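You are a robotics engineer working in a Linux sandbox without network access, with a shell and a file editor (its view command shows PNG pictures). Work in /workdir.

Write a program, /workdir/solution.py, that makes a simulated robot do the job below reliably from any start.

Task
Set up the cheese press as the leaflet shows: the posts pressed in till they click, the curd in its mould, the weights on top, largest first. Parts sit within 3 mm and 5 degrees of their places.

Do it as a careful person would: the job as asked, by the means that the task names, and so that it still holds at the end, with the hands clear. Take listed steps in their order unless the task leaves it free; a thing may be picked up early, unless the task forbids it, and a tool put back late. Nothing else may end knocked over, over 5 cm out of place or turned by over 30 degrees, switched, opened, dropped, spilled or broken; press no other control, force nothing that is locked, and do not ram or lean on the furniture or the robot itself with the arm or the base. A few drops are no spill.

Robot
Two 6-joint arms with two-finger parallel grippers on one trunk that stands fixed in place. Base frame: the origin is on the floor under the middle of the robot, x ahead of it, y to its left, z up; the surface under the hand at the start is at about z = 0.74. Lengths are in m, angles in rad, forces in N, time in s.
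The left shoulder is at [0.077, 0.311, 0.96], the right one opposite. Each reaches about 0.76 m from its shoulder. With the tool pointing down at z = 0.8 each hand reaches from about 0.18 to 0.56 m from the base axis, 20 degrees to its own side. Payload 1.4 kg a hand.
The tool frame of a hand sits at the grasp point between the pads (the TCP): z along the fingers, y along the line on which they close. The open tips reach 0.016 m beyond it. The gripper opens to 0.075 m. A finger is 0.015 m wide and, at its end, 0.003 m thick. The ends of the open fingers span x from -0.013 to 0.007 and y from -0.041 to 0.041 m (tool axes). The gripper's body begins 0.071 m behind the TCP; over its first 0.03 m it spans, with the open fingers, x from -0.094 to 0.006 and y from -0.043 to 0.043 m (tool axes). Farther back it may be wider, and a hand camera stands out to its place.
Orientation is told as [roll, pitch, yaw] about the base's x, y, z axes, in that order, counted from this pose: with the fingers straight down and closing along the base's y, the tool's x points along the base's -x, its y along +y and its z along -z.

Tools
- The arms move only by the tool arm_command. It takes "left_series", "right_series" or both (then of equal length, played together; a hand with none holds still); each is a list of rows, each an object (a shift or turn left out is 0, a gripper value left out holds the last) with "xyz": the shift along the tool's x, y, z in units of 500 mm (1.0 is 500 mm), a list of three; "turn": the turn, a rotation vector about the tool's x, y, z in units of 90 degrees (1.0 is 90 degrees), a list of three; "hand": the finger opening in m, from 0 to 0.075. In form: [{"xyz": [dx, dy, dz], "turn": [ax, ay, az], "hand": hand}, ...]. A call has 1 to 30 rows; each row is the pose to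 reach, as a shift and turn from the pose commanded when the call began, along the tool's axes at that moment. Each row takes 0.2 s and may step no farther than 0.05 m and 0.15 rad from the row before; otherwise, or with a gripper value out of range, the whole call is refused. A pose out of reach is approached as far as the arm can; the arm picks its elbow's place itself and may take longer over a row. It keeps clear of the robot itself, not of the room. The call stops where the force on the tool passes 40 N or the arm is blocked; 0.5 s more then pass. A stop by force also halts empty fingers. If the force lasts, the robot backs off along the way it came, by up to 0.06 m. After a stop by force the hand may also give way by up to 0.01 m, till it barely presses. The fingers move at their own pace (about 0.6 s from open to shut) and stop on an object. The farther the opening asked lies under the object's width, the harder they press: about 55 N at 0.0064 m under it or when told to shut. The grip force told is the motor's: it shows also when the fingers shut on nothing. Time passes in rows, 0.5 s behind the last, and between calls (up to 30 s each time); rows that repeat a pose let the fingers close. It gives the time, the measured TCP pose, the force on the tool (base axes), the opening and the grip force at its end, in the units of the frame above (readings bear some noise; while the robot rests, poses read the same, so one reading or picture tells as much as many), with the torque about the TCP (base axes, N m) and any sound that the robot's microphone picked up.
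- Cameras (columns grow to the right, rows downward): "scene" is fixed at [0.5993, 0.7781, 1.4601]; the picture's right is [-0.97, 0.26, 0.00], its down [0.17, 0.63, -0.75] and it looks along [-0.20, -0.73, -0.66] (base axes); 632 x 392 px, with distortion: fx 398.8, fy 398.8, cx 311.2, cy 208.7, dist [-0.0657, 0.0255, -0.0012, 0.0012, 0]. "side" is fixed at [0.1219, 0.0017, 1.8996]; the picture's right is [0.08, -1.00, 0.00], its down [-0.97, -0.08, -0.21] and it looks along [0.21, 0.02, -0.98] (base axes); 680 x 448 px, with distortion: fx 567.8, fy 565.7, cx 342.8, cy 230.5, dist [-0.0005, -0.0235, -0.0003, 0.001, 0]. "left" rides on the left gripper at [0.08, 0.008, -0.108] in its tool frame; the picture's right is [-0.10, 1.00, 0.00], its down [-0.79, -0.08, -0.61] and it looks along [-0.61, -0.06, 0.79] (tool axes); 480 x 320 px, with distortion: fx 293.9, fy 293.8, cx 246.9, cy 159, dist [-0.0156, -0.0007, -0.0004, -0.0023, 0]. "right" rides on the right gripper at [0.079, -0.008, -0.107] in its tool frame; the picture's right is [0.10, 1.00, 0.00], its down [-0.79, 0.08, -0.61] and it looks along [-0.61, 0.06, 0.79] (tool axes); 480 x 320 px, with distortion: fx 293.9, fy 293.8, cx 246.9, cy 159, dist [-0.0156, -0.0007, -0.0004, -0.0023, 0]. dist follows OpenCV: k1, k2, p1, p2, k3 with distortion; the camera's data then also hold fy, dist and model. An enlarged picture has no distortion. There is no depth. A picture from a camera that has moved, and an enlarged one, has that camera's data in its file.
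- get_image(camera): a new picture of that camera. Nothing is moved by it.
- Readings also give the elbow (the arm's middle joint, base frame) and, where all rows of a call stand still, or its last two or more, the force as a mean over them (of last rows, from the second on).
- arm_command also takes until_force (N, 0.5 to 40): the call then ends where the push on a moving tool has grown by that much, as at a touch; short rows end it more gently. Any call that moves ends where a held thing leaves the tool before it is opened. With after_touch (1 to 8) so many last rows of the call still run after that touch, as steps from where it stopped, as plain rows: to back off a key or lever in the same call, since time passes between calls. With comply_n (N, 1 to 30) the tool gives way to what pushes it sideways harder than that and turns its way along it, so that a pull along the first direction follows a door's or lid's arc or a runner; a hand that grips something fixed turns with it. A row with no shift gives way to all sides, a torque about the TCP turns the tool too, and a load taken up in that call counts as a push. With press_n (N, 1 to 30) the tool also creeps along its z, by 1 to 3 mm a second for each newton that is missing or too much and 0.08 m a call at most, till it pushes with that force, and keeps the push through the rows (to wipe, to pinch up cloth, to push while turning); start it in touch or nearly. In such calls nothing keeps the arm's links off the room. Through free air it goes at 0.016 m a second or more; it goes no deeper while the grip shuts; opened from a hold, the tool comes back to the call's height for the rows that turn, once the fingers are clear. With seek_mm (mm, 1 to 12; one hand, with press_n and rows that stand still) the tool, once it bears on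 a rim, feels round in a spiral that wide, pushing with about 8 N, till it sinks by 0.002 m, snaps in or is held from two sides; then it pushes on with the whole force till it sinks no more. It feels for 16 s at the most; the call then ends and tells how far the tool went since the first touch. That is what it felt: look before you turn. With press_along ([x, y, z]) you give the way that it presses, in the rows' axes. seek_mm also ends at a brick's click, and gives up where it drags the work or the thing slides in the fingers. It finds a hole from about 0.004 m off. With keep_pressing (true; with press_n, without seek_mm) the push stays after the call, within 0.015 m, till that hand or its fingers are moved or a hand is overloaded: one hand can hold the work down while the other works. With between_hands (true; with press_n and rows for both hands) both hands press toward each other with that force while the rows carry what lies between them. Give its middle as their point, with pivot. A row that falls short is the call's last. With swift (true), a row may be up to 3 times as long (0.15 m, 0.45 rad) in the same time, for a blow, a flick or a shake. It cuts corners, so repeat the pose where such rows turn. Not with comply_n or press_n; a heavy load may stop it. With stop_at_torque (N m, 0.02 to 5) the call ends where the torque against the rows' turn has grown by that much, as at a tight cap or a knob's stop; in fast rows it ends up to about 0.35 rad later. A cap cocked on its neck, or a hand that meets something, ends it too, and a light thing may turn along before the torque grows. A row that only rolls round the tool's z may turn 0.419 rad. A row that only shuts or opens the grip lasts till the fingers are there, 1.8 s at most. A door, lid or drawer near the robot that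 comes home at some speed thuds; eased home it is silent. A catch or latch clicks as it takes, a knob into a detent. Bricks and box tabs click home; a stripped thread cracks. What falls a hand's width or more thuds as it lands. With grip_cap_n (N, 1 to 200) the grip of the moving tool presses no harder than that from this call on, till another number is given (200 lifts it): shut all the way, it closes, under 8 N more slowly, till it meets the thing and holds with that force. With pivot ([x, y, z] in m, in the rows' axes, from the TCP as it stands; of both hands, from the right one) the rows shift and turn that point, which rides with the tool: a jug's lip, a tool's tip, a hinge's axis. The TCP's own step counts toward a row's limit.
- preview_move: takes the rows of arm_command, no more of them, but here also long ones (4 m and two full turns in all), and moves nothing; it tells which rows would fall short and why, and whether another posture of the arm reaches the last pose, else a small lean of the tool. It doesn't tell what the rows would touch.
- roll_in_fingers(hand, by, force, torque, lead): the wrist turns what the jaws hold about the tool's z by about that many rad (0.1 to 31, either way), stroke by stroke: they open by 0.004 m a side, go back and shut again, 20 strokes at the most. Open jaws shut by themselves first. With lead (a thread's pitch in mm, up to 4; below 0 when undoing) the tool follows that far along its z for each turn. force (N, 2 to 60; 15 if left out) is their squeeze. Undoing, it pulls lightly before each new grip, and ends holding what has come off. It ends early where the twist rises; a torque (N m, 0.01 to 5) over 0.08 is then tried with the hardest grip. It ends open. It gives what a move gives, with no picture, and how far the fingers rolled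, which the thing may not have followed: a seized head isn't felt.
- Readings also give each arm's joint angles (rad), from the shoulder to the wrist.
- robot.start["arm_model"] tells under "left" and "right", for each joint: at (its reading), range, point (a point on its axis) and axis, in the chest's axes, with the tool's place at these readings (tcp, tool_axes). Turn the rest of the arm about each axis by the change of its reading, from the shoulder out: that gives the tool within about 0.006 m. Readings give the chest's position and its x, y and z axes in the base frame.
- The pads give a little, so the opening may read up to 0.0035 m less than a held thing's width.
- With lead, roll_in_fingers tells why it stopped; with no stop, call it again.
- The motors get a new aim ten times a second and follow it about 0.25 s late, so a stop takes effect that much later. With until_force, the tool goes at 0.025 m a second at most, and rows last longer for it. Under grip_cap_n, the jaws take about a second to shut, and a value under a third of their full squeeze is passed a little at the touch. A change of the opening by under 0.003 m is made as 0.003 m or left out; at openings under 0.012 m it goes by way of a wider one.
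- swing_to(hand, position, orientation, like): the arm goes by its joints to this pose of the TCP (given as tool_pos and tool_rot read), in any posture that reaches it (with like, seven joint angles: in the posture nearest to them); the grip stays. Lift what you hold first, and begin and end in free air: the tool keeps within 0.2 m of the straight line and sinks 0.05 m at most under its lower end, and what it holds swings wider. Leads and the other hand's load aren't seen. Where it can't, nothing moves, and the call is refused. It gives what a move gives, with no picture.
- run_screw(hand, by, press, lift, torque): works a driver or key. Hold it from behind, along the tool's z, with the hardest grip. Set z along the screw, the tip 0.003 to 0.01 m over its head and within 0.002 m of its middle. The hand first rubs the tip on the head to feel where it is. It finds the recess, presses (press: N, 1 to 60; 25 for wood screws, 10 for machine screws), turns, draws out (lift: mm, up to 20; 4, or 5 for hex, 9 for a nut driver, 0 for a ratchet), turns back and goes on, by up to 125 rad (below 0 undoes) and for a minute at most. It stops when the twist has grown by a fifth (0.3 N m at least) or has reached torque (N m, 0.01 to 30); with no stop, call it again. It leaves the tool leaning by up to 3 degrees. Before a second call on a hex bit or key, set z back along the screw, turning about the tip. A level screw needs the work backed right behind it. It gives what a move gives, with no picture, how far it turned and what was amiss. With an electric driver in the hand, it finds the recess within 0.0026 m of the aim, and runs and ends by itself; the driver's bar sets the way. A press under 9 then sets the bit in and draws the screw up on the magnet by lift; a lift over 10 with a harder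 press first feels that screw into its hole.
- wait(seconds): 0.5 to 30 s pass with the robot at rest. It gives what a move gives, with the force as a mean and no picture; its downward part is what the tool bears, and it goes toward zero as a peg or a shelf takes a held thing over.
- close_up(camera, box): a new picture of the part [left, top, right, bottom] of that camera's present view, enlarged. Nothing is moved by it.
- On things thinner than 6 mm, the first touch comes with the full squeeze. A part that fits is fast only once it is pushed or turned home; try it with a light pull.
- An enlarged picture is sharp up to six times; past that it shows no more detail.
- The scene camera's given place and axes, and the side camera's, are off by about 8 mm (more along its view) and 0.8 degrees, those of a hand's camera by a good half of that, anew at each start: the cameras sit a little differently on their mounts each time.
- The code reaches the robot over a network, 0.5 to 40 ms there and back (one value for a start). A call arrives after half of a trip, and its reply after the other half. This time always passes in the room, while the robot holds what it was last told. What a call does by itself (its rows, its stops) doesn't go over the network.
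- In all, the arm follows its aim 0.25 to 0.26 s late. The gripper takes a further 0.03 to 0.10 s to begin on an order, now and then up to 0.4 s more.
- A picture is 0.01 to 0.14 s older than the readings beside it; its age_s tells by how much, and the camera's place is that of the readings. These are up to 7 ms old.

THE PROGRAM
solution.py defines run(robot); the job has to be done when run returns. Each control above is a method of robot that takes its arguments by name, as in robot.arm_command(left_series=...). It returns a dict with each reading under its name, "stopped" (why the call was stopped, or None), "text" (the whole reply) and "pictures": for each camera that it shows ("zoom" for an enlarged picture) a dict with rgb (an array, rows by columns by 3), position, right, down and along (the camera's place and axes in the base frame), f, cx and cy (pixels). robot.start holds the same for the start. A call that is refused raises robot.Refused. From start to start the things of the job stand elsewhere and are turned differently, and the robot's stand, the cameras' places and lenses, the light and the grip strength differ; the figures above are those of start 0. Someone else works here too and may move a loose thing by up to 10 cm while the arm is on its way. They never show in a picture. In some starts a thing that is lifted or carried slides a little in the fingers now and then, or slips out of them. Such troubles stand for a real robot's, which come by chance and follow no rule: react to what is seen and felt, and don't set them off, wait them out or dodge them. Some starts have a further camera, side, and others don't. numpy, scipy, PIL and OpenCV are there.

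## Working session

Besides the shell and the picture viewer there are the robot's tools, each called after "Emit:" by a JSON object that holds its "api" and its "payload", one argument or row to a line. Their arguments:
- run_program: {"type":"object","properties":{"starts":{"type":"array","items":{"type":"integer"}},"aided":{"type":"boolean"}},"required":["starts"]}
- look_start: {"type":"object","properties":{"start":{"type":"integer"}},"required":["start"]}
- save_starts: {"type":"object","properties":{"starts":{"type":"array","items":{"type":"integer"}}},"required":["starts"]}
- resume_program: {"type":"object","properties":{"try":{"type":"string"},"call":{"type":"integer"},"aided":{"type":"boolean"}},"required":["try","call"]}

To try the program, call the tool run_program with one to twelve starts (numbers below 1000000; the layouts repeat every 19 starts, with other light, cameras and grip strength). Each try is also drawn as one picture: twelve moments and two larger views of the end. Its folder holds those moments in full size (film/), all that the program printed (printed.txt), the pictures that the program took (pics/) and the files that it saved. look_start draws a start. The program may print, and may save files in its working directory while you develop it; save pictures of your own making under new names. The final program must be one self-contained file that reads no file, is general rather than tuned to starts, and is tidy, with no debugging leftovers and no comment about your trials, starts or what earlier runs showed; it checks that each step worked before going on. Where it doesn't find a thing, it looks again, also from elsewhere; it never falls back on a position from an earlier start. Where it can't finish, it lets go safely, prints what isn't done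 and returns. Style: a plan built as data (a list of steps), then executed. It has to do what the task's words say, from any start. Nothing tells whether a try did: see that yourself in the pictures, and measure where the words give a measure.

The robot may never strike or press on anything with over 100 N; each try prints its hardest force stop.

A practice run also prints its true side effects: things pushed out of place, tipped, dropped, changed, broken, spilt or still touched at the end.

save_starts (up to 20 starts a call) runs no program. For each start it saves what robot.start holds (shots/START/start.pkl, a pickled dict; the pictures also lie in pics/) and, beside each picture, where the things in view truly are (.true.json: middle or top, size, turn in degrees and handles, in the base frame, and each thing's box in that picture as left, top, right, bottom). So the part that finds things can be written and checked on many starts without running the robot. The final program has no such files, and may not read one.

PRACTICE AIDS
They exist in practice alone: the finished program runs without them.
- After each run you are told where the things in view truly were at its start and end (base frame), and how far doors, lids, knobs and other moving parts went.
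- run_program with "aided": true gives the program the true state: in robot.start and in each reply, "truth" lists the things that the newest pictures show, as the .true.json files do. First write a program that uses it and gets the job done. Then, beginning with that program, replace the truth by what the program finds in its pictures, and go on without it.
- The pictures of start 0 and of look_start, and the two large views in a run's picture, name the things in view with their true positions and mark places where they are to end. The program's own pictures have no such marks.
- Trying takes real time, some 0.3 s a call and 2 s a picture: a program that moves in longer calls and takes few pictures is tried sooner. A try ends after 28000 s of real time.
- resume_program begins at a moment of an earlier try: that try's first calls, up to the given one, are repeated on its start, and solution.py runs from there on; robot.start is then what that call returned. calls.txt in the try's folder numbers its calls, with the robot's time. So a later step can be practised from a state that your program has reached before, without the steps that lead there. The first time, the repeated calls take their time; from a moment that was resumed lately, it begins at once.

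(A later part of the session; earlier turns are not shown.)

```bash
cd /workdir && cat src/a_head.py src/b_shapes.py src/c_parts.py src/d_kinematics.py
```

```text
"""Set up the cheese press in the order that its leaflet shows.

Each arm first calibrates its joints and its camera on the press's base. The
parts are found by fitting their outlines to the hand cameras' pictures. One
hand then brings a part to its seat while the other watches from the side.
Lengths are in metres and angles in radians; shapes are written in millimetres.
"""
import copy
import itertools
from contextlib import contextmanager, suppress
from dataclasses import dataclass
from functools import lru_cache
from operator import itemgetter

import cv2
import numpy as np
from scipy.optimize import least_squares
from scipy.spatial import ConvexHull
from scipy.spatial.transform import Rotation

MM = 1e-3
DEG = np.pi / 180
X, Y, Z = np.eye(3)
by_score = itemgetter(0)


class Trouble(Exception):
    """A step did not go as it should."""


class NotFound(Trouble):
    """A part is nowhere on the table."""


class NoWay(Trouble):
    """An arm cannot get to a pose without coming too near to something."""


class Stopped(Trouble):
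    """An arm met too much force."""


# ---------------------------------------------------------------- poses

def turn(vector):
    """The rotation matrix of a rotation vector, or of each of many."""
    vector = np.asarray(vector, float)
    if vector.ndim == 1:
        return cv2.Rodrigues(vector)[0]
    return Rotation.from_rotvec(vector.reshape(-1, 3)).as_matrix().reshape(vector.shape + (3,))


def about(axis, angle):
    return turn(np.multiply.outer(angle, axis))


def pose(place=(0, 0, 0), axes=np.eye(3)):
    place, axes = np.asarray(place, float), np.asarray(axes, float)
    T = np.zeros(np.broadcast_shapes(place.shape[:-1], axes.shape[:-2]) + (4, 4))
    T[..., :3, :3], T[..., :3, 3], T[..., 3, 3] = axes, place, 1
    return T


inv = np.linalg.inv


def apply(T, points):
    points = np.asarray(points, float)
    if T.ndim == 2:
        return points @ T[:3, :3].T + T[:3, 3]
    return points @ np.swapaxes(T[..., :3, :3], -1, -2) + T[..., None, :3, 3]


def raised(T, height):
    return pose(np.multiply.outer(height, Z)) @ T


def nudged(T, change):
    """T shifted by change[:3] and turned about its own origin by change[3:]."""
    return pose(T[:3, 3] + change[:3], turn(change[3:]) @ T[:3, :3])


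def gap(T, origin):
    """The change that nudges origin to T."""
    turned = Rotation.from_matrix(T[:3, :3] @ origin[:3, :3].T).as_rotvec()
    return np.r_[T[:3, 3] - origin[:3, 3], turned]


def norm(vectors):
    return np.linalg.norm(vectors, axis=-1)


def swing(start, end):
    """The least rotation that takes one unit vector to another."""
    axis = np.cross(start, end)
    return turn(axis / (norm(axis) + 1e-12) * np.arctan2(norm(axis), start @ end))


def lean(T):
    return np.arccos(np.clip(T[2, 2], -1, 1))


def spread(shift, angle):
    """Six standard deviations from millimetres and degrees, each one number or three."""
    return np.r_[np.ones(3) * shift * MM, np.ones(3) * angle * DEG]


# ---------------------------------------------------------------- shapes
# Each shape gives its edges as seen from an eye (points and tangents), tells
# which points it hides from an eye, and how far points are from its surface.

def circle(radius, height, count, centre=(0, 0)):
    angle = (np.arange(count) + 0.5) * 2 * np.pi / count
    outward = np.c_[np.cos(angle), np.sin(angle), np.zeros(count)]
    return outward * radius + [*centre, height], outward


def line(start, end, step):
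    count = max(1, round(norm(end - start) / step))
    along = (np.arange(count)[:, None] + 0.5) / count
    return start + along * (end - start), np.tile((end - start) / norm(end - start), (count, 1))


def joined(edges):
    edges = list(edges) or [(np.zeros((0, 3)), np.zeros((0, 3)))]
    return [np.concatenate(column) for column in zip(*edges)]


class Convex:
    """The hull of some corners."""

    def __init__(self, corners):
        self.corners = np.array(corners, float) * MM
        faces = np.unique(ConvexHull(self.corners).equations.round(7), axis=0)
        self.normals, self.offsets = faces[:, :3], faces[:, 3]
        self.middle = (self.corners.min(0) + self.corners.max(0)) / 2
        self.size = norm(self.corners - self.middle).max()

    def hides(self, points, eye, margin):
        near = points @ self.normals.T + self.offsets - margin
        far = self.normals @ eye + self.offsets - margin
        with np.errstate(divide='ignore', invalid='ignore'):
            crossing = near / (near - far)
        enters = np.where((near > 0) & (far <= 0), crossing, 0).max(1)
        leaves = np.where((near <= 0) & (far > 0), crossing, 1).min(1)
        return (enters < leaves) & ~((near > 0) & (far > 0)).any(1)

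    def distance(self, points):
        return (points @ self.normals.T + self.offsets).max(-1)


def box(x, y, z):
    return Convex(list(itertools.product(x, y, z)))


class Slab(Convex):
    """A flat block with round holes (x, y, radius) in its top."""

    def __init__(self, length, width, height, holes=()):
        super().__init__(list(itertools.product((-length / 2, length / 2), (-width / 2, width / 2), (0, height))))
        self.holes = np.reshape(holes, (-1, 3)) * MM
        self.height = height * MM
        self.rim = np.array([(1, 1, 1), (-1, 1, 1), (-1, -1, 1), (1, -1, 1)]) * [length / 2, width / 2, height] * MM
        rim = joined(self.sides(15 * MM))[0]
        self.skin = np.vstack([rim, rim * [1, 1, 0], rim * [0.5, 0.5, 0]])

    def sides(self, step):
        return [line(a, b, step) for a, b in zip(self.rim, np.roll(self.rim, 1, axis=0))]

    def edges(self, eye, step):
        found = self.sides(1.5 * step)
        for x, y, radius in self.holes:
            points, outward = circle(radius, self.height, max(20, int(2 * np.pi * radius / step)), (x, y))
            found.append((points, np.cross(Z, outward)))
        return joined(found)

    def distance(self, points):
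        beyond = np.abs(points - self.middle) - (self.rim[0] - self.middle)
        return norm(np.maximum(beyond, 0)) + np.minimum(beyond.max(-1), 0)


class Lathe:
    """A round body. Its profile (radius, height) runs from the underside outward, up and back in;
    the corners numbered in creases show as lines even where they are not on the silhouette."""

    def __init__(self, profile, creases=()):
        self.profile, self.creases = np.array(profile, float) * MM, creases
        steps = np.diff(self.profile, axis=0)
        self.lengths = norm(steps)
        self.runs = steps / self.lengths[:, None]
        self.normals = self.runs[:, ::-1] * [1, -1]
        self.radius, self.height = self.profile.max(0)
        self.middle, self.size = Z * self.height / 2, np.hypot(self.radius, self.height / 2)
        levels = np.linspace(0, self.height, 2 + int(self.height / 0.02))
        self.skin = np.vstack([circle(self.radius, level, 4 + int(self.radius / 0.003))[0] for level in levels])

    def edges(self, eye, step):
        found = []
        for i, (radius, height) in list(enumerate(self.profile))[1:-1]:
            points, outward = circle(radius, height, max(16, int(2 * np.pi * radius / step)))
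            before, after = (n[0] * (outward @ eye - radius) + n[1] * (eye[2] - height) > 0
                             for n in self.normals[i - 1:i + 1])
            convex = self.runs[i - 1] @ self.normals[i] > 0
            shown = ((before != after) & convex) | (before & after & (i in self.creases))
            found.append((points[shown], np.cross(Z, outward[shown])))
        for start, end, normal in zip(self.profile, self.profile[1:], self.normals):
            if normal[0] < 0.2 or norm(end - start) < step / 2:
                continue
            cosine = (start[0] - normal[1] * (eye[2] - start[1]) / normal[0]) / (norm(eye[:2]) + 1e-9)
            if abs(cosine) < 1:
                for angle in np.arctan2(eye[1], eye[0]) + np.array([-1, 1]) * np.arccos(cosine):
                    plane = np.array([[np.cos(angle), np.sin(angle), 0], Z])
                    found.append(line(start @ plane, end @ plane, step))
        return joined(found)

    def hides(self, points, eye, margin):
        depth = norm(eye - points)[:, None]
        way = (eye - points) / depth
        start = self.profile[:-1] + self.normals * margin
        flat = np.abs(self.normals[:, 0]) < 1e-6
        slope = -self.normals[:, 1] / np.where(flat, 1, self.normals[:, 0])
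        pp, pw, ww = ((a[:, :2] * b[:, :2]).sum(1)[:, None] for a, b in ((points, points), (points, way), (way, way)))
        r0, r1 = start[:, 0] + slope * (points[:, 2:] - start[:, 1]), slope * way[:, 2:]
        a, b, c = ww - r1 * r1, pw - r0 * r1, pp - r0 * r0
        hidden = np.zeros(len(points), bool)
        with np.errstate(divide='ignore', invalid='ignore'):
            for sign in (-1, 1):
                t = np.where(flat, (start[:, 1] - points[:, 2:]) / way[:, 2:], (sign * np.sqrt(b * b - a * c) - b) / a)
                radius = np.sqrt(pp + 2 * t * pw + t * t * ww) - start[:, 0]
                height = points[:, 2:] + t * way[:, 2:] - start[:, 1]
                along = radius * self.runs[:, 0] + height * self.runs[:, 1]
                off = radius * self.normals[:, 0] + height * self.normals[:, 1]
                within = (along > -margin) & (along < self.lengths + margin) & (np.abs(off) < 1e-5)
                hidden |= (within & (t > 0.4 * MM) & (t < depth)).any(1)
        return hidden

    def distance(self, points):
        radius, height = norm(points[..., :2]), points[..., 2]
        least, inside = np.inf, False
        for (r, z), (dr, dz), length in zip(self.profile, self.runs, self.lengths):
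            along = np.clip((radius - r) * dr + (height - z) * dz, 0, length)
            least = np.minimum(least, np.hypot(radius - r - along * dr, height - z - along * dz))
            if dz:
                inside = inside ^ (((z > height) != (z + length * dz > height)) & (radius < r + (height - z) * dr / dz))
        return np.where(inside, -least, least)


class Wire:
    """Bare edges that hide nothing."""

    def __init__(self, *lines):
        self.lines = [np.array(points, float) * MM for points in lines]
        self.middle = np.vstack(self.lines).mean(0)

    def edges(self, eye, step):
        return joined(line(a, b, step) for points in self.lines for a, b in zip(points, points[1:]))

    def hides(self, points, eye, margin):
        return np.zeros(len(points), bool)


class Group:
    """Shapes fixed to each other, each given with its offset."""

    def __init__(self, *members):
        self.members = [(shape, np.array(offset, float) * MM) for shape, offset in members]
        balls = np.array([(*(shape.middle + offset), shape.size) for shape, offset in self.members])
        self.middle = balls[:, :3].mean(0)
        self.size = (norm(balls[:, :3] - self.middle) + balls[:, 3]).max()

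    @property
    def skin(self):
        return np.vstack([shape.skin + offset for shape, offset in self.members])

    def edges(self, eye, step):
        found = [(shape.edges(eye - offset, step), offset) for shape, offset in self.members]
        return joined((points + offset, tangents) for (points, tangents), offset in found)

    def hides(self, points, eye, margin):
        return np.any([shape.hides(points - offset, eye - offset, margin) for shape, offset in self.members], axis=0)

    def distance(self, points):
        return np.min([shape.distance(points - offset) for shape, offset in self.members], axis=0)


@dataclass(eq=False)
class Thing:
    """A shape at a pose. The origin of a part is the middle of its foot."""
    shape: object
    pose: np.ndarray

    @property
    def place(self):
        return self.pose[:3, 3]

    @property
    def middle(self):
        return apply(self.pose, self.shape.middle)


# ---------------------------------------------------------------- the press and the hand

def bored(radius, height, bore):
    """A ring with chamfered edges."""
    return Lathe([(bore, 2), (10, 0), (radius - 0.8, 0), (radius, 0.8), (radius, height - 0.8),
                  (radius - 0.8, height), (10, height), (bore, height - 2), (bore, 2)], creases=(5, 7))


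TABLE, BOARD = 0.74, 0.749
HOLES = [(x, y) for x in (-82, 82) for y in (-52, 52)]
RACK_HOLES = [(0, y) for y in (-90, -30, 30, 90)]

BASE = Slab(210, 150, 35, [(0, 0, 49)] + [(x, y, 6.7) for x, y in HOLES])
DISH = Lathe([(0, 0), (46.5, 0), (47.5, 1), (47.5, 22), (45, 22), (45, 4), (34.5, 4), (34.5, 10), (32.4, 10),
              (30.25, 4), (0, 4)], creases=(3, 4, 7, 8))
MOULD = Lathe([(0, 0), (29.5, 0), (29.5, 56), (27.9, 56), (27.9, 2), (0, 2)], creases=(2, 3))
CURD = Lathe([(0, 0), (22.5, 0), (24.5, 4), (25, 12), (25, 25), (24.5, 33), (22.5, 37), (0, 37)], creases=(6,))
FOLLOWER = Lathe([(0, 0), (25.5, 0), (25.5, 8), (8, 8), (8, 23), (6, 27), (0, 27)], creases=(2, 5))
PUSHER = bored(20, 32, 8.7)
POST = Lathe([(0, 0), (5, 0), (6.3, 3), (6.3, 24.9), (7, 25), (7, 127), (5.8, 134), (3.5, 139), (0, 139)], creases=(7,))
PEG = Lathe([(0, 0), (7, 0), (7, 78), (4.5, 86), (0, 86)], creases=(3,))
PLATE = Group((Slab(200, 140, 14, [(x, y, 8.5) for x, y in HOLES]), (0, 0, 0)), (PEG, (0, 0, 14)))
LARGE, MIDDLE, SMALL = (bored(radius, 26.3, 7.9) for radius in (29, 25, 21))
RACK = Slab(30, 220, 22)

# Colours as a picture's tones give them: green, log(red / green), log(blue / green); and how far each may be off.
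BLACK = (135, 0, 0), (35, 0.05, 0.05)
COLOURS = {DISH: ((115, -0.3, 0.24), (35, 0.13, 0.1)), MOULD: ((205, 0, -0.01), (45, 0.05, 0.05)),
           CURD: ((240, 0.02, -0.13), (35, 0.05, 0.05)), FOLLOWER: ((245, 0, -0.01), (35, 0.05, 0.05)),
           PUSHER: ((145, 0.11, -0.08), (25, 0.06, 0.05)), LARGE: BLACK, MIDDLE: BLACK, SMALL: BLACK}

PLATFORM = Thing(box((-100, 170), (-435, 435), (790, 855)), np.eye(4))


def leaflet_behind(x):
    """The room that the leaflet may take up, leaning back behind the things that reach out to x."""
    near = x / MM + 45
    side = (near, 740), (near + 135, 1010), (near + 400, 1010), (near + 400, 740)
    return Thing(Convex([(x, y, z) for y in (-300, 300) for x, z in side]), np.eye(4))


# A finger's cross-sections in the tool frame: z, the x of its far edge, its thickness. Its near face is at x = 7.
FINGER = [(16, -7, 2.3), (6, -13, 3.6), (-5, -22, 5.6), (-15, -31, 7.9), (-25, -41, 12.1), (-35, -51, 16.3),
          (-46, -64, 20), (-56, -90, 23), (-68, -92, 23)]

# The edges of the open fingers that their own camera sees against the room.
OPEN_FINGERS = Wire(*(line for side in (-1, 1) for line in (
    [(7, side * (37.5 + out), z) for z, out in ((12, 2.5), (8, 3.5), (2, 4.6), (-12, 7.1), (-19, 9.6), (-35, 16.3))],
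    [(x, side * 37.5, z) for x, z in ((-6.4, 9), (-9.9, 5), (-14.6, 0), (-18.7, -6), (-27.7, -20))])))


@lru_cache(maxsize=None)
def hand_shape(opening_mm):
    pieces = [box((-94, 6), (-50, 50), (-101, -71)), box((-78, -10), (-32, 32), (-200, -101)),
              box((-10, 60), (-8, 8), (-124, -114))]
    for side, (first, last) in itertools.product((-1, 1), ((0, 3), (2, 6), (5, 9))):
        pieces.append(Convex([(x, side * (opening_mm / 2 + out), z) for z, far, thickness in FINGER[first:last]
                              for x, out in ((7, 0), (7, thickness), (far, 0), (far, thickness))]))
    return Group(*((piece, (0, 0, 0)) for piece in pieces))


@lru_cache(maxsize=None)
def hand_balls(opening_mm):
    """Balls (x, y, z, radius) that fill the fingers, the gripper's body, the wrist and, last, the camera."""
    balls = []
    for side, (z, far, thickness) in itertools.product((-1, 1), FINGER):
        radius = thickness / 2
        for x in np.linspace(far + radius, 7 - radius, 2 + int((7 - far) / (thickness + 8))):
            balls.append((x, side * (opening_mm / 2 + radius), min(z, 16 - radius), radius))
    balls += [(x, y, -86, 15) for x in np.linspace(-79, -7, 5) for y in np.linspace(-36, 36, 5)]
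    balls += [(-44, 0, z, 40) for z in (-125, -165)]
    balls += [(x, 0, -118, 10) for x in (5, 25, 45, 65)] + [(86, 0, -114, 22)]
    return np.array(balls) * MM


# ---------------------------------------------------------------- kinematics
# Joint angles: swivel, shoulder, elbow, wrist pitch, wrist yaw, roll.

SHOULDER_OFFSET, UPPER_ARM, FOREARM, WRIST_LINK = 0.02, 0.264, 0.25224, 0.074
FOREARM_BEND = 0.24017
WRIST_TO_TCP = np.array([0.044, 0, 0.1663])
FINGERS_DOWN = np.diag([-1.0, 1, -1])
JOINT_RANGE = np.array([(-2.5, 2.5), (-1.53, 2.05), (0.45, 3.05), (-1.535, 1.535), (-1.535, 1.535), (-2.059, 2.059)])
STIFFNESS = np.array([80, 75, 68, 12, 12, 12])  # N m / rad


def forward(axis, q):
    """The tool's pose and the places of shoulder, elbow, forearm's end and wrist, for an arm on this swivel axis."""
    swivel, shoulder, elbow, wrist, yaw, roll = np.moveaxis(q, -1, 0)
    pitch = shoulder + elbow + wrist - np.pi
    outward = np.stack([np.cos(swivel), np.sin(swivel), 0 * swivel], -1)
    chain = [axis + SHOULDER_OFFSET * outward]
    for length, angle in ((UPPER_ARM, shoulder), (FOREARM, shoulder + elbow - FOREARM_BEND), (-WRIST_LINK, pitch)):
        chain.append(chain[-1] + length * (np.sin(angle)[..., None] * outward + np.cos(angle)[..., None] * Z))
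    axes = about(Z, swivel) @ about(Y, pitch) @ about(X, yaw) @ about(Z, roll) @ FINGERS_DOWN
    return pose(chain[-1] + axes @ WRIST_TO_TCP, axes), np.stack(chain, -2)


def backward(axis, T):
    """The joint angles for a pose of the tool. The elbow is straight where the pose is too far."""
    wrist = T[..., :3, 3] - T[..., :3, :3] @ WRIST_TO_TCP - axis
    swivel = np.arctan2(wrist[..., 1], wrist[..., 0])
    M = about(Z, -swivel) @ T[..., :3, :3] @ FINGERS_DOWN
    pitch = np.arctan2(M[..., 0, 2], M[..., 2, 2])
    out = norm(wrist[..., :2]) - SHOULDER_OFFSET + WRIST_LINK * np.sin(pitch)
    up = wrist[..., 2] + WRIST_LINK * np.cos(pitch)
    bend = np.arccos(np.clip((out ** 2 + up ** 2 - UPPER_ARM ** 2 - FOREARM ** 2) / (2 * UPPER_ARM * FOREARM), -1, 1))
    shoulder = np.arctan2(out, up) - np.arctan2(FOREARM * np.sin(bend), UPPER_ARM + FOREARM * np.cos(bend))
    elbow = bend + FOREARM_BEND
    return np.stack([swivel, shoulder, elbow, pitch + np.pi - shoulder - elbow,
                     -np.arcsin(np.clip(M[..., 1, 2], -1, 1)), np.arctan2(M[..., 1, 0], M[..., 1, 1])], -1)


def jacobian(axis, q):
    """How the tool shifts and turns with each joint, as columns."""
    here = forward(axis, q)[0]
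    return np.array([gap(there, here) for there in forward(axis, q + 1e-4 * np.eye(6))[0]]).T / 1e-4


def pointing(heading, tilt):
    """The tool's axes with the fingers tilted from straight down toward a heading."""
    return about(Z, heading) @ about(Y, -tilt) @ FINGERS_DOWN


def sagged(q, errors):
    """The true joint angles at these readings; errors holds six offsets and the wrist's give under the hand."""
    pitch = q[..., 1:4].sum(-1) - np.pi
    return q + errors[:6] - np.multiply.outer(np.sin(pitch) * errors[6], np.eye(6)[3])
```

```bash
cd /workdir && cat src/e_vision.py src/f_arm.py
```

```text
# ---------------------------------------------------------------- fitting outlines to pictures

class View:
    """An undistorted picture with the pose of its camera, and the hand that carries the camera."""

    def __init__(self, picture):
        self.rgb = picture['rgb']
        self.focal, self.centre = picture['f'], np.array([picture['cx'], picture['cy']])
        axes = Rotation.from_matrix(np.c_[picture['right'], picture['down'], picture['along']]).as_matrix()
        self.pose = pose(picture['position'], axes)
        self.tones = cv2.GaussianBlur(np.sqrt(self.rgb.astype(np.float32) + 8) * 16, (0, 0), 0.8)
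        self.joints = self.hand = self.mount = None

    @property
    def place(self):
        return self.pose[:3, 3]

    def project(self, points):
        local = apply(inv(self.pose), points)
        return local[..., :2] / np.maximum(local[..., 2:], 1e-3) * self.focal + self.centre

    def scale(self, point):
        """Pixels to a metre at a point."""
        return self.focal / max((point - self.place) @ self.pose[:3, 2], 0.03)

    def on_level(self, pixels, height):
        rays = np.c_[(pixels - self.centre) / self.focal, np.ones(len(pixels))] @ self.pose[:3, :3].T
        return self.place + rays * (height - self.place[2]) / np.minimum(rays[:, 2:], -0.05)

    def sample(self, image, pixels):
        pixels = pixels.astype(np.float32)
        return cv2.remap(image, pixels[..., 0], pixels[..., 1], cv2.INTER_LINEAR, borderMode=cv2.BORDER_REPLICATE)

    def sees(self, points, others=()):
        pixels = self.project(points)
        seen = ((pixels > 4) & (pixels < np.array(self.rgb.shape[1::-1]) - 5)).all(1)
        blocks = [(thing, 0.7 * MM) for thing in others]
        if self.hand:
            blocks.append((Thing(self.hand, self.pose @ inv(self.mount)), 1.5 * MM))
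        return seen & unhidden(points, self.place, blocks, seen)


def unhidden(points, eye, blocks, asked):
    """Which of the points asked for are behind none of the blocks: things, each grown by a margin."""
    free = asked.copy()
    way = points - eye
    for thing, margin in blocks:
        towards = thing.middle - eye
        nearest = way * np.clip(way @ towards / (way * way).sum(1), 0, 1)[:, None]
        close = np.flatnonzero(free & (norm(nearest - towards) < thing.shape.size + margin))
        if len(close):
            back = inv(thing.pose)
            free[close] = ~thing.shape.hides(apply(back, points[close]), apply(back, eye), margin)
    return free


def outline(thing, view, others=()):
    """Points on a thing's visible edges (in its own frame), their pixels, and the edges' normals in the picture."""
    eye = apply(inv(thing.pose), view.place)
    points, tangents = thing.shape.edges(eye, 6 / view.scale(thing.middle))
    shown = view.sees(apply(thing.pose, points), [other for other in others if other is not thing])
    shown[shown] = ~thing.shape.hides(points[shown], eye, -0.1 * MM)
    points, tangents = points[shown], tangents[shown]
    pixels = view.project(apply(thing.pose, points))
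    along = view.project(apply(thing.pose, points + 0.1 * MM * tangents)) - pixels
    return points, pixels, along[:, ::-1] * [-1, 1] / (norm(along)[:, None] + 1e-12)


def crossings(view, pixels, normals, reach):
    """Along each normal, the offsets and strengths of the picture's edges that run across it."""
    offsets = np.arange(-reach - 2, reach + 3)
    across = pixels[:, None] + offsets[:, None] * normals[:, None]
    left, middle, right = (view.sample(view.tones, across + side * normals[:, None, ::-1] * [1, -1])
                           for side in (-1.5, 0, 1.5))
    mean = (left + middle + right) / 3
    slope = norm(mean[:, 2:] - mean[:, :-2]) / 2
    before, at, after = slope[:, :-2], slope[:, 1:-1], slope[:, 2:]
    strength = at - norm(left - right)[:, 2:-2] / 3
    peak = (at >= before) & (at > after) & (strength > 0.8)
    exact = offsets[2:-2] + peak * 0.5 * (before - after) / np.minimum(before - 2 * at + after, -1e-6)
    return exact, strength * peak


@dataclass
class Freedom:
    """Things and views that may move together, by about sigma along and round the axes of a frame."""
    members: list
    frame: np.ndarray
    sigma: np.ndarray


@dataclass
class Match:
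    found: dict              # for each thing and view, the edge points that were found and that were looked for
    information: np.ndarray  # the inverse covariance of the freedoms

    def count(self, thing, views=None):
        counts = [count for (t, view), count in self.found.items() if t is thing and (not views or view in views)]
        return np.sum(counts + [(0, 0)], axis=0)

    def quality(self, thing, views=None):
        found, sought = self.count(thing, views)
        return found / (sought + 5)

    def worst(self, thing):
        """The quality in the view that bears a thing out least."""
        return min([(found + 4) / (sought + 5) for (t, _), (found, sought) in self.found.items() if t is thing] or [0])


def fit(things, views, freedoms, others=(), reach=5 * MM):
    """Move the members of the freedoms till the things' outlines lie on the edges in the views."""
    others = set(things) | set(others)
    weights = np.concatenate([freedom.sigma for freedom in freedoms]) ** -2.0
    moved = np.zeros(len(weights))
    widths = [reach]
    while widths[-1] > 0.35 * MM:
        widths.append(widths[-1] / 1.6)
    for width in widths:
        traces = []
        for thing, view in itertools.product(things, views):
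            points, pixels, normals = outline(thing, view, others)
            if len(points):
                blur = max(1.2, width * view.scale(thing.middle))
                traces.append((thing, view, points, pixels, normals, blur,
                               *crossings(view, pixels, normals, int(2 * blur + 2))))
        for _ in range(3):
            information, pull, found = np.diag(weights), -weights * moved, {}
            for thing, view, points, pixels, normals, blur, offsets, strengths in traces:
                world = apply(thing.pose, points)
                local = apply(inv(view.pose), world)
                misses = offsets - ((view.project(world) - pixels) * normals).sum(1)[:, None]
                best = (strengths / (strengths + 6) * np.exp(-0.5 * (misses / blur) ** 2)).argmax(1)
                miss, strength = (values[np.arange(len(best)), best] for values in (misses, strengths))
                trust = strength / (strength + 4) * np.clip(1 - (miss / 2 / blur) ** 2, 0, 1) ** 2 / blur ** 2
                shift = np.c_[normals, -(normals * local[:, :2]).sum(1) / local[:, 2]] * view.focal / local[:, 2:]
                shift = shift @ view.pose[:3, :3].T
                slopes = np.zeros((len(points), len(freedoms), 6))
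                for i, freedom in enumerate(freedoms):
                    sign = (thing in freedom.members) - (view in freedom.members)
                    if sign:
                        axes, origin = freedom.frame[:3, :3], freedom.frame[:3, 3]
                        slopes[:, i] = sign * np.c_[shift @ axes, np.cross(world - origin, shift) @ axes]
                slopes = slopes.reshape(len(points), -1)
                information += slopes.T @ (slopes * trust[:, None])
                pull += slopes.T @ (trust * miss)
                found[thing, view] = ((np.abs(miss) < 1.1 * blur) & (strength > 1.2)).sum(), len(points)
            change = np.linalg.solve(information, pull)
            moved += change
            for freedom, step in zip(freedoms, change.reshape(-1, 6)):
                motion = freedom.frame @ pose(step[:3], turn(step[3:])) @ inv(freedom.frame)
                freedom.frame = motion @ freedom.frame
                for member in freedom.members:
                    member.pose = motion @ member.pose
    return Match(found, information)


def loose(thing, shift, angle):
    """The freedom of one thing about its middle, along the room's axes."""
    return Freedom([thing], pose(thing.middle), spread(shift, angle))


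def slide(thing, view, others=(), reach=15 * MM):
    """The shift across a view, within reach, that lays a thing's outline best on the picture's edges."""
    points, pixels, normals = outline(thing, view, others)
    if len(points) < 10:
        return np.zeros(3)
    scale = view.scale(thing.middle)
    step = max(1.5, reach * scale / 14)
    steps = np.arange(-reach * scale // step, reach * scale // step + 1) * step
    shifts = np.stack(np.meshgrid(steps, steps), -1).reshape(-1, 2)
    smooth = cv2.GaussianBlur(view.tones, (0, 0), 0.6 * step)
    gx, gy = (view.sample(cv2.Sobel(smooth, -1, *order, scale=step / 16), pixels[:, None] + shifts)
              for order in ((1, 0), (0, 1)))
    nx, ny = normals.T[..., None, None]
    strength = np.maximum(norm(gx * nx + gy * ny) - 2 * norm(gx * ny - gy * nx), 0)
    score = (strength / (strength + 3)).mean(0) * (1 - 0.1 * (norm(shifts) / (reach * scale)) ** 2)
    return view.pose[:3, :2] @ shifts[score.argmax()] / scale


def along_axis(thing, views, others, offsets):
    """Of some shifts along a thing's own axis, the one that lays its outline best on the pictures' edges."""
    others = [other for other in others if other is not thing]

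    def support(offset):
        moved, total = Thing(thing.shape, thing.pose @ pose(Z * offset)), 0
        for view in views:
            points, pixels, normals = outline(moved, view, others)
            if len(points):
                strengths = crossings(view, pixels, normals, round(max(1.5, MM * view.scale(moved.middle))))[1].max(1)
                total += (strengths / (strengths + 3) - 0.35).sum()
        return total

    return max(offsets, key=support)


def refit(thing, views, others, frame, sigma, swings):
    """Follow a thing that may have slid along its axis or swung about a frame's y axis; give the fit's quality."""
    others = [other for other in others if other is not thing]
    best = -1, None
    for angle in swings:
        trial = Thing(thing.shape, frame @ pose(axes=about(Y, angle)) @ inv(frame) @ thing.pose)
        match = fit([trial], views, [Freedom([trial], frame, sigma)], others, 4 * MM)
        slid = along_axis(trial, views, others, np.arange(-39, 25, 1.5) * MM)
        if abs(slid) > 2 * MM:
            moved = Thing(thing.shape, trial.pose @ pose(Z * slid))
            again = fit([moved], views, [Freedom([moved], frame, sigma)], others, 3 * MM)
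            if again.count(moved) @ [1, -0.5] > match.count(trial) @ [1, -0.5]:
                trial, match = moved, again
        best = max(best, (match.quality(trial), trial.pose), key=by_score)
        if match.worst(trial) > 0.72:
            break
    quality, thing.pose = best
    return quality


# ---------------------------------------------------------------- an arm

PICTURE = np.array([480, 320])
OPEN = 0.075


class Arm:
    """Poses that go in and out of an arm are true ones: its readings and commands pass through its calibration."""

    def __init__(self, robot, side):
        self.robot, self.side = robot, side
        self.outward = 1 if side == 'left' else -1
        self.axis = np.array(robot.start['chest position']) + [0.06, 0.3 * self.outward, 0]
        self.errors = np.zeros(7)   # of the joints, see sagged
        self.stand = np.eye(4)      # from where the arm is said to stand to where it does
        self.drift = np.eye(4)      # what pictures near the press have added to the calibration
        self.lead = np.zeros(6)     # how far the joints' commands run ahead to make up for friction and load
        self.held = None            # the thing in the fingers
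        self.grip = None            # its pose in the tool frame
        self.sounds = ''
        self.take(robot.start)
        self.aim = self.reading
        self.lens = View(robot.start['pictures'][side])
        self.told_mount = self.mount = inv(self.reading) @ self.lens.pose

    def take(self, reply):
        self.reply = reply
        axes = Rotation.from_euler('xyz', reply[f'{self.side}_tool_rot']).as_matrix() @ FINGERS_DOWN
        self.reading = pose(reply[f'{self.side}_tool_pos'], axes)
        self.opening = reply[f'{self.side}_gripper_width']
        self.sounds += str(reply.get('heard') or '')
        if self.held:
            self.held.pose = self.tool @ self.grip

    @property
    def tool(self):
        return self.tool_at(backward(self.axis, self.reading))

    @property
    def hand(self):
        return Thing(hand_shape(round(self.opening / MM)), self.tool)

    def tool_at(self, joints):
        return self.drift @ self.stand @ forward(self.axis, sagged(joints, self.errors))[0]

    def joints_for(self, T):
        return sagged(backward(self.axis, inv(self.drift @ self.stand) @ T), -self.errors)

    def leeway(self, T):
        """How far the joint nearest to a limit is from it; below zero where the pose is out of reach."""
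        joints = self.joints_for(T)
        return np.minimum(joints - JOINT_RANGE[:, 0], JOINT_RANGE[:, 1] - joints).min(-1)

    def bearing(self, place):
        return np.arctan2(place[..., 1] - self.axis[1], place[..., 0] - self.axis[0])

    def station(self, radius, bearing, roll, tilt, height=0.98):
        """A pose about the shoulder. Bearing and roll are in degrees toward the arm's own side."""
        bearing, roll = self.outward * bearing * DEG, self.outward * roll * DEG
        place = self.axis * [1, 1, 0] + [radius * np.cos(bearing), radius * np.sin(bearing), height]
        return pose(place, pointing(bearing + roll, tilt * DEG))

    def viewpoint(self, target, distance, heading, tilt):
        """The tool's pose that has the target in the part of the picture that is free of the fingers."""
        ray = self.mount[:3, :3] @ [0, -0.21, 0.978]
        axes = pointing(heading, tilt)
        back = self.mount[:3, 3] + np.multiply.outer(distance, ray)
        return pose(target - (axes @ back[..., None])[..., 0], axes)

    def play(self, rows, **options):
        """Send rows. Tell whether they could be reached; a stop is a trouble."""
        self.take(self.robot.arm_command(**{f'{self.side}_series': rows}, **options))
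        stopped = self.reply['stopped']
        if not stopped and not any('out of reach' in key for key in self.reply):
            return True
        self.aim, self.lead = self.reading, np.zeros(6)
        if stopped and 'left the tool' in stopped:
            self.lose()
        if stopped:
            raise Stopped(f'the {self.side} arm was stopped')
        return False

    def lose(self):
        """Give up what was held as fallen straight down."""
        if self.held:
            self.held.pose[2, 3], self.held = BOARD, None
        raise Trouble(f'it slipped out of the {self.side} hand')

    def follow(self, aims):
        for begin in range(0, len(aims), 30):
            steps = inv(self.aim) @ aims[begin:begin + 30]
            turns = Rotation.from_matrix(steps[:, :3, :3]).as_rotvec()
            if not self.play([{'xyz': (step[:3, 3] / 0.5).tolist(), 'turn': (turned / (np.pi / 2)).tolist()}
                              for step, turned in zip(steps, turns)]):
                raise Trouble(f'a pose was out of the {self.side} arm\'s reach')
            self.aim = self.aim @ steps[-1]

    def move(self, *goals, pace=1.0, rows=2):
        """Go through the goals: straight where the tool hardly turns, else by the joints."""
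        aims = [self.aim]
        for goal in goals:
            start, end = aims[-1], forward(self.axis, np.clip(self.joints_for(goal) + self.lead, *JOINT_RANGE.T))[0]
            probe = self.between(start, end, np.linspace(0, 1, 13))
            hops = np.array([gap(b, a) for a, b in zip(probe, probe[1:])])
            swept = np.abs(np.diff(backward(self.axis, probe), axis=0)).max()
            length = 12 * max(norm(hops[:, :3]).max() / 0.04, norm(hops[:, 3:]).max() / 0.12, swept / 0.14) / pace
            for count in itertools.count(rows):
                speeds = np.minimum(0.3 * np.minimum(np.arange(1, count + 1), np.arange(count, 0, -1)), 1)
                if speeds.sum() >= length:
                    break
            aims.extend(self.between(start, end, np.cumsum(speeds) / speeds.sum()))
        self.follow(np.array(aims[1:]))

    def between(self, start, end, shares):
        change = gap(end, start)
        if norm(change[3:]) < 0.15 and norm(change[:2]) < 0.06:
            steps = np.outer(shares, change)
            return pose(start[:3, 3] + steps[:, :3], turn(steps[:, 3:]) @ start[:3, :3])
        start, end = backward(self.axis, start), backward(self.axis, end)
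        return forward(self.axis, start + np.outer(shares, end - start))[0]

    def miss(self, goal):
        """The shift and turn that the foot of what is held, or else the tool, lacks of its goal."""
        point = pose(self.grip[:3, 3] if self.held else 0 * Z)
        return gap(goal @ point, self.tool @ point)

    def correct(self, goal, miss):
        """Lead the joints so as to make up for most of a miss. Small turns are left to friction."""
        point = pose(self.grip[:3, 3] if self.held else 0 * Z)
        change = 0.8 * np.r_[miss[:3], miss[3:] * max(0, 1 - 0.5 * DEG / (norm(miss[3:]) + 1e-9))]
        self.lead = self.lead + self.joints_for(nudged(goal @ point, change) @ inv(point)) - self.joints_for(goal)

    def settle(self, goal, sideways, upward, tries):
        """Go to a goal and correct till the readings are within the tolerances; give the miss that is left."""
        while True:
            self.move(goal, pace=0.5, rows=3)
            miss, tries = self.miss(goal), tries - 1
            if not tries or (norm(miss[:2]) < sideways and abs(miss[2]) < upward and norm(miss[3:]) < 1.3 * DEG):
                return miss
            self.correct(goal, miss)

    def push(self, force):
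        """Press straight down with about this force, and ease off. Each soft joint is led by what it will give."""
        joints = backward(self.axis, self.aim)
        give = force * jacobian(self.axis, backward(self.axis, self.reading)).T @ np.r_[-Z, 0 * Z] / STIFFNESS
        rising = np.linspace(0, 1, 3 + min(int(np.abs(give).sum() / 0.06), 7))[1:]
        shares = np.r_[rising, 1, 1, 1, rising[::-1], 0]
        self.follow(forward(self.axis, np.clip(joints + np.outer(shares, give), *JOINT_RANGE.T))[0])

    def set_fingers(self, opening, **options):
        self.play([{'hand': float(np.clip(opening, 0, OPEN))}] + [{}] * 3, **options)

    def look(self, points=None):
        """A picture from the hand's camera: all of its view, or enlarged to hold the points."""
        middle, size = PICTURE / 2, 1.0
        if points is not None:
            self.lens.pose = self.tool @ self.mount
            pixels = np.clip(self.lens.project(points), 0, PICTURE)
            size = np.clip(((np.ptp(pixels, axis=0) + 24) / PICTURE).max(), 0.25, 1)
            middle = np.clip((pixels.min(0) + pixels.max(0)) / 2, size * PICTURE / 2, PICTURE - size * PICTURE / 2)
        frame = np.r_[middle - size * PICTURE / 2, middle + size * PICTURE / 2].round().astype(int)
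        view = View(self.robot.close_up(camera=self.side, box=frame.tolist())['pictures']['zoom'])
        view.joints = backward(self.axis, view.pose @ inv(self.told_mount))
        view.hand = self.hand.shape
        return self.locate(view)

    def locate(self, view):
        view.pose, view.mount = self.tool_at(view.joints) @ self.mount, self.mount
        return view
```

```bash
cd /workdir && cat src/g_find.py src/h_calibrate.py
```

```text
# ---------------------------------------------------------------- finding things

def peaks(image, apart, count, least):
    """The pixels (column, row) of an image's highest local maxima."""
    rows, columns = np.nonzero((image >= cv2.dilate(image, np.ones((apart, apart)))) & (image > least))
    return np.c_[columns, rows][np.argsort(-image[rows, columns])[:count]]


def holes_in_wood(view):
    """The pixels of small dark spots in light wood."""
    tones = cv2.GaussianBlur(view.tones, (0, 0), 1.2)
    width = int(view.focal / 26) * 2 + 1
    around = cv2.morphologyEx(tones, cv2.MORPH_CLOSE, cv2.getStructuringElement(cv2.MORPH_ELLIPSE, (width, width)))
    wooden = around[..., 0] > 1.05 * around[..., 2]
    depth = cv2.GaussianBlur(1 - tones[..., 1] / around[..., 1], (0, 0), width / 10)
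    return peaks(depth * wooden, width, 25, 0.1).astype(float)


def hole_patterns(view, height, level):
    """Rough poses of a slab of this height whose top, at this level, would have three or four of its holes on spots."""
    spots = view.on_level(holes_in_wood(view), level)[:, :2] @ [1, 1j]
    holes = np.array(HOLES) @ [1, 1j] * MM
    found = {}
    for first, second in itertools.permutations(spots, 2):
        stretch = (second - first) / (holes[1] - holes[0])
        if not 0.8 < abs(stretch) < 1.25:
            continue
        misses = np.abs(first + (holes - holes[0])[:, None] * stretch - spots)
        hit = misses.min(1) < 0.03
        if hit.sum() >= 3:
            chosen = misses.argmin(1)[hit]
            spin, middle = np.polyfit(holes[hit], spots[chosen], 1)
            T = pose([middle.real, middle.imag, level - height], about(Z, np.angle(spin)))
            found[frozenset(chosen)] = np.minimum(misses.min(1), 0.02).sum(), T
    return [T for _, T in sorted(found.values(), key=by_score)]


CELL = 2.5 * MM
GRID = np.stack(np.meshgrid(np.arange(0.14, 0.78, CELL), np.arange(-0.68, 0.72, CELL)), -1)


def on_grid(level):
    return np.dstack([GRID, np.full(GRID.shape[:2], level)])


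def shifted(image, shift):
    """An image of the grid whose cells show what lies this far from them."""
    matrix = np.c_[np.eye(2), -np.asarray(shift) / CELL]
    return cv2.warpAffine(image, matrix, image.shape[1::-1])


def in_sight(view, level, others):
    """Which cells of the grid a view sees at a level, judged on a coarser grid."""
    coarse = on_grid(level)[::4, ::4]
    seen = view.sees(coarse.reshape(-1, 3), others).reshape(coarse.shape[:2])
    return cv2.resize(seen.astype(np.float32), GRID.shape[1::-1], interpolation=cv2.INTER_NEAREST)


def likeness(tones, shape):
    """How much each of these tones is the colour of a shape, from 0 to 1."""
    colour, tolerance = np.array(COLOURS[shape], np.float32)
    red, green, blue = np.moveaxis(tones, -1, 0)
    features = np.stack([green, np.log(red / green), np.log(blue / green)], -1)
    return 1 / (1 + (((features - colour) / tolerance) ** 2).sum(-1) / 2) ** 2


def colour_match(thing, views, others):
    """The likeness of the pixels that a thing covers."""
    points = apply(thing.pose, thing.shape.skin * [0.6, 0.6, 0.7] + Z * 0.15 * thing.shape.height)
    if thing.shape is FOLLOWER:
        points = apply(thing.pose, circle(0.017, 0.005, 24)[0])
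    others = [other for other in others if other is not thing]
    tones = [view.sample(view.tones, view.project(points)[None])[0][view.sees(points, others)] for view in views]
    tones = np.concatenate(tones)
    return np.median(likeness(tones, thing.shape)) if len(tones) else 0


def round_spots(shape, views, others, level):
    """Places where the views show a patch of a shape's colour at this level, ringed by edges at about its radius."""
    radius, total, weight = shape.radius, 0, 0.3
    disc = cv2.getStructuringElement(cv2.MORPH_ELLIPSE, (int(0.7 * radius / CELL) * 2 + 1,) * 2)
    play = cv2.getStructuringElement(cv2.MORPH_ELLIPSE, (5, 5))
    for view in views:
        seen = in_sight(view, level, others)
        tones = view.sample(view.tones, view.project(on_grid(level)))
        gx, gy = (cv2.Sobel(tones, -1, *order, scale=1 / 8) for order in ((1, 0), (0, 1)))
        ring = 0
        for x, y, _ in circle(1, 0, 16)[0][:8]:
            edge = np.maximum(norm(gx * x + gy * y) - norm(gx * y - gy * x), 0)
            edge = cv2.dilate(edge / (edge + 4), play) * seen
            ring = ring + (shifted(edge, (radius * x, radius * y)) + shifted(edge, (-radius * x, -radius * y))) / 16
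        patch = cv2.filter2D(likeness(tones, shape) * seen, -1, disc / disc.sum())
        share = cv2.blur(seen, (int(2 * radius / CELL),) * 2) ** 2 / (1 + (norm(GRID - view.place[:2]) / 0.3) ** 4)
        total, weight = total + share * patch * ring ** 2, weight + share
    score = cv2.GaussianBlur(total / weight, (0, 0), 1.2)
    return [GRID[row, column] for column, row in peaks(score, int(radius / CELL) * 2 + 1, 5, 0.01)]


def best_views(views, thing, others, count=4):
    """The views that show most of a thing."""
    shown = [len(outline(thing, view, others)[0]) for view in views]
    return [views[i] for i in np.argsort(shown)[::-1][:count] if shown[i] >= 20]


def fit_from(starts, shape, views, others, shift, angle, reach):
    """Fit a shape from each of some poses; give the best quality and its thing. Standing upright counts for more."""
    best = 0, None
    for start in starts:
        thing, copies = Thing(shape, start), [copy.copy(view) for view in views]
        play = [Freedom([view], view.pose, spread(1, 0.15)) for view in copies[1:]]
        match = fit([thing], copies, [loose(thing, shift, angle)] + play, others, reach)
        best = max(best, (match.quality(thing) - 0.04 * (lean(thing.pose) > 5 * DEG), thing), key=by_score)
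        if best[0] > 0.88:
            break
    return best


def leanings(T, shape, angle, count=6):
    """A pose set upright, and then leant by an angle to all sides, about the shape's middle."""
    middle = apply(T, shape.middle)
    return [pose(middle, turn(way * angle)) @ pose(-shape.middle) for way in [0 * Z, *circle(1, 0, count)[0]]]


def find_round(shapes, views, others):
    """Round parts of one colour that stand or lean somewhere on the table."""
    level, candidates = BOARD - 0.003, []
    for shape in shapes:
        for spot in round_spots(shape, views, others, level + (0.007 if shape is FOLLOWER else shape.height)):
            guess = Thing(shape, pose([*spot, level]))
            chosen = best_views(views, guess, others)
            if not chosen or overlaps(guess, others):
                continue
            quality, thing = fit_from(leanings(guess.pose, shape, 15 * DEG), shape, chosen, others, (6, 6, 4), 7, 5 * MM)
            if quality > 0.55 and abs(thing.middle[2] - guess.middle[2]) < 0.014:
                candidates.append((quality * colour_match(thing, chosen, others) ** 0.25, thing))
                if candidates[-1][0] > 0.8 and len(shapes) == 1:
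                    break
    found = {}
    for score, thing in sorted(candidates, key=by_score, reverse=True):
        if score > 0.4 and thing.shape not in found and not overlaps(thing, found.values()):
            found[thing.shape] = thing
    return found


def overlaps(thing, others):
    return any(other.shape.distance(apply(inv(other.pose), thing.middle)) < 0.5 * min(thing.shape.radius, 0.02)
               for other in others if other is not PLATFORM)


def rod_support(views, others, level, way):
    """For each cell of the grid: how well the views show the two sides of a post whose middle is there."""
    middles, total, weight = on_grid(level), 0, 0.5
    for view in views:
        smooth = cv2.GaussianBlur(view.tones, (0, 0), 1.0)
        gx, gy = (cv2.Sobel(smooth, -1, *order, scale=1 / 8) for order in ((1, 0), (0, 1)))
        across = np.cross(middles - view.place, way)
        across *= POST.radius / norm(across)[..., None]
        along = view.project(middles + 0.01 * way) - view.project(middles)
        tx, ty = np.moveaxis(along / (norm(along)[..., None] + 1e-9), -1, 0)[..., None].astype(np.float32)
        for distance in np.linspace(-0.045, 0.045, 5):
            centres = middles + distance * way
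            seen = shifted(in_sight(view, centres[0, 0, 2], others), distance * way[:2])
            for side in (-1, 1):
                pixels = view.project(centres + side * across)
                x, y = view.sample(gx, pixels), view.sample(gy, pixels)
                edge = np.maximum(norm(x * ty - y * tx) - 3 * norm(x * tx + y * ty), 0)
                total, weight = total + seen * edge / (edge + 3) / 10, weight + seen / 10
    return cv2.GaussianBlur((total / weight).astype(np.float32), (0, 0), 0.8)


def find_rack(views, others):
    """The rack and its four posts."""
    support = rod_support(views, others, BOARD + 0.08, Z)
    holes = np.c_[RACK_HOLES, np.zeros(4)] * MM
    headings = np.arange(-14, 15) * DEG
    scores = np.array([sum(shifted(support, (about(Z, heading) @ hole)[:2]) for hole in holes) for heading in headings])
    for column, row in peaks(scores.max(0), 11, 4, 0.3):
        rack = Thing(RACK, pose([*GRID[row, column], BOARD], about(Z, headings[scores[:, row, column].argmax()])))
        posts = [Thing(POST, rack.pose @ pose(hole)) for hole in holes]
        chosen = [copy.copy(view) for view in best_views(views, posts[1], others, 5)]
        freedoms = [Freedom([rack] + posts, rack.pose, spread((5, 5, 3), (0.5, 0.5, 2)))]
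        freedoms += [Freedom([view], view.pose, spread(1, 0.15)) for view in chosen]
        match = fit(posts, chosen, freedoms, others + [rack], 3 * MM)
        if min(match.quality(post) for post in posts) > 0.5:
            return [rack] + posts
    return None


def find_post(holes, views, others):
    """A post that stands in one of some holes."""
    best = 0.65, None
    for hole in holes:
        guess = Thing(POST, hole)
        chosen = best_views(views, guess, others)
        if chosen and not overlaps(guess, others):
            best = max(best, fit_from([hole], POST, chosen, others, (3, 3, 0.5), 0.1, 3 * MM), key=by_score)
    return best[1]


def find_plate(views, others):
    slab = PLATE.members[0][0]
    best = 0.6, None
    for view in views:
        for T in hole_patterns(view, slab.height, BOARD + slab.height)[:3]:
            chosen = best_views(views, Thing(PLATE, T), others)
            if chosen and not any(norm(other.place[:2] - T[:2, 3]) < 0.08 for other in others if other.shape is BASE):
                best = max(best, fit_from([T], PLATE, chosen, others, 6, 7, 6 * MM), key=by_score)
        if best[0] > 0.85:
            break
    return best[1]


# ---------------------------------------------------------------- calibration

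# How far off an arm's joints, its camera's mount and its stand are likely to be.
ARM_DOUBT = np.r_[np.array([0.3, 0.7, 0.8, 2.5, 2.5, 2.5, 0.3]) * DEG, spread(3.5, 0.35),
                  spread((10, 5, 3), (0.6, 0.9, 0.4))]


@dataclass
class Sighting:
    """Where a camera was seen to be: in the base's frame, or in the tool's frame if there are no joint angles."""
    arm: Arm
    joints: np.ndarray
    camera: np.ndarray
    whitening: np.ndarray


def whitening(information, slop):
    return np.linalg.cholesky(inv(4 * inv(information) + np.diag(slop ** 2))).T


def sight_base(arm, view, expected):
    """Measure a camera's pose against the base, which is looked for as expected and then by its holes."""
    guesses = hole_patterns(view, BASE.height, TABLE + BASE.height)[:5]
    if expected is not None:
        guesses = [expected] + [T if T[:3, 0] @ expected[:3, 0] > 0 else T @ pose(axes=about(Z, np.pi)) for T in guesses]
    for guess, reach in itertools.product(guesses, (6 * MM, 14 * MM)):
        base = Thing(BASE, guess)
        base.pose = pose(slide(base, view, reach=2 * reach)) @ base.pose
        fit([base], [view], [loose(base, 15, 3)], [PLATFORM], reach)
        match = fit([base], [view], [Freedom([view], view.pose, spread(30, 5))], [PLATFORM], 1.5 * MM)
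        camera = inv(base.pose) @ view.pose
        arm.locate(view)
        if match.quality(base) > 0.72 and match.count(base)[0] > 70:
            return Sighting(arm, view.joints, camera, whitening(match.information, spread(0.6, 0.08)))
    return None


def sight_fingers(arm, views):
    """Measure a camera's pose against its own open fingers, in a blend of views that blurs all else."""
    view = copy.copy(views[0])
    view.tones, view.pose, view.hand = np.mean([view.tones for view in views], axis=0), arm.mount, None
    fingers = Thing(OPEN_FINGERS, np.eye(4))
    view.pose = pose(-slide(fingers, view, reach=8 * MM)) @ view.pose
    match = fit([fingers], [view], [Freedom([view], view.pose, spread(10, 0.5))], reach=2 * MM)
    if match.quality(fingers) < 0.6:
        return None
    return Sighting(arm, None, view.pose, whitening(match.information, spread(0.3, 0.05)))


def calibrate(arms, sightings):
    """Set the arms' joint errors and camera mounts so that they agree with the sightings; give the base's pose."""
    def adopt(values):
        for arm, own in zip(arms, values[3:].reshape(len(arms), -1)):
            arm.errors, arm.mount = own[:7], nudged(arm.told_mount, own[7:13])
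            arm.stand = nudged(pose(arm.axis), own[13:]) @ pose(-arm.axis)
        return pose([*values[:2], TABLE], about(Z, values[2]))

    def misses(values):
        base, cameras = adopt(values), []
        for arm in arms:
            joints = np.reshape([s.joints for s in sightings if s.arm is arm and s.joints is not None], (-1, 6))
            tools = iter(inv(base) @ arm.tool_at(joints) if len(joints) else ())
            cameras += [(s, arm.mount if s.joints is None else next(tools) @ arm.mount) for s in sightings if s.arm is arm]
        offs = np.array([inv(s.camera) @ camera for s, camera in cameras])
        offs = np.c_[offs[:, :3, 3], Rotation.from_matrix(offs[:, :3, :3]).as_rotvec()]
        seen = np.array([s.whitening @ off for (s, _), off in zip(cameras, offs)])
        return np.r_[(seen / (1 + (norm(seen)[:, None] / 6) ** 2) ** 0.25).ravel(), values[3:] / doubts[3:]]

    some = sightings[0]
    base = some.arm.tool_at(some.joints) @ some.arm.mount @ inv(some.camera)
    doubts = np.r_[0.01, 0.01, 0.03, np.tile(ARM_DOUBT, len(arms))]
    start = np.concatenate([[*base[:2, 3], np.arctan2(base[1, 0], base[0, 0])]]
                           + [np.r_[arm.errors, gap(arm.mount, arm.told_mount),
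                                    gap(arm.stand @ pose(arm.axis), pose(arm.axis))] for arm in arms])
    return adopt(least_squares(misses, start, x_scale=doubts, ftol=1e-4, max_nfev=30).x)
```

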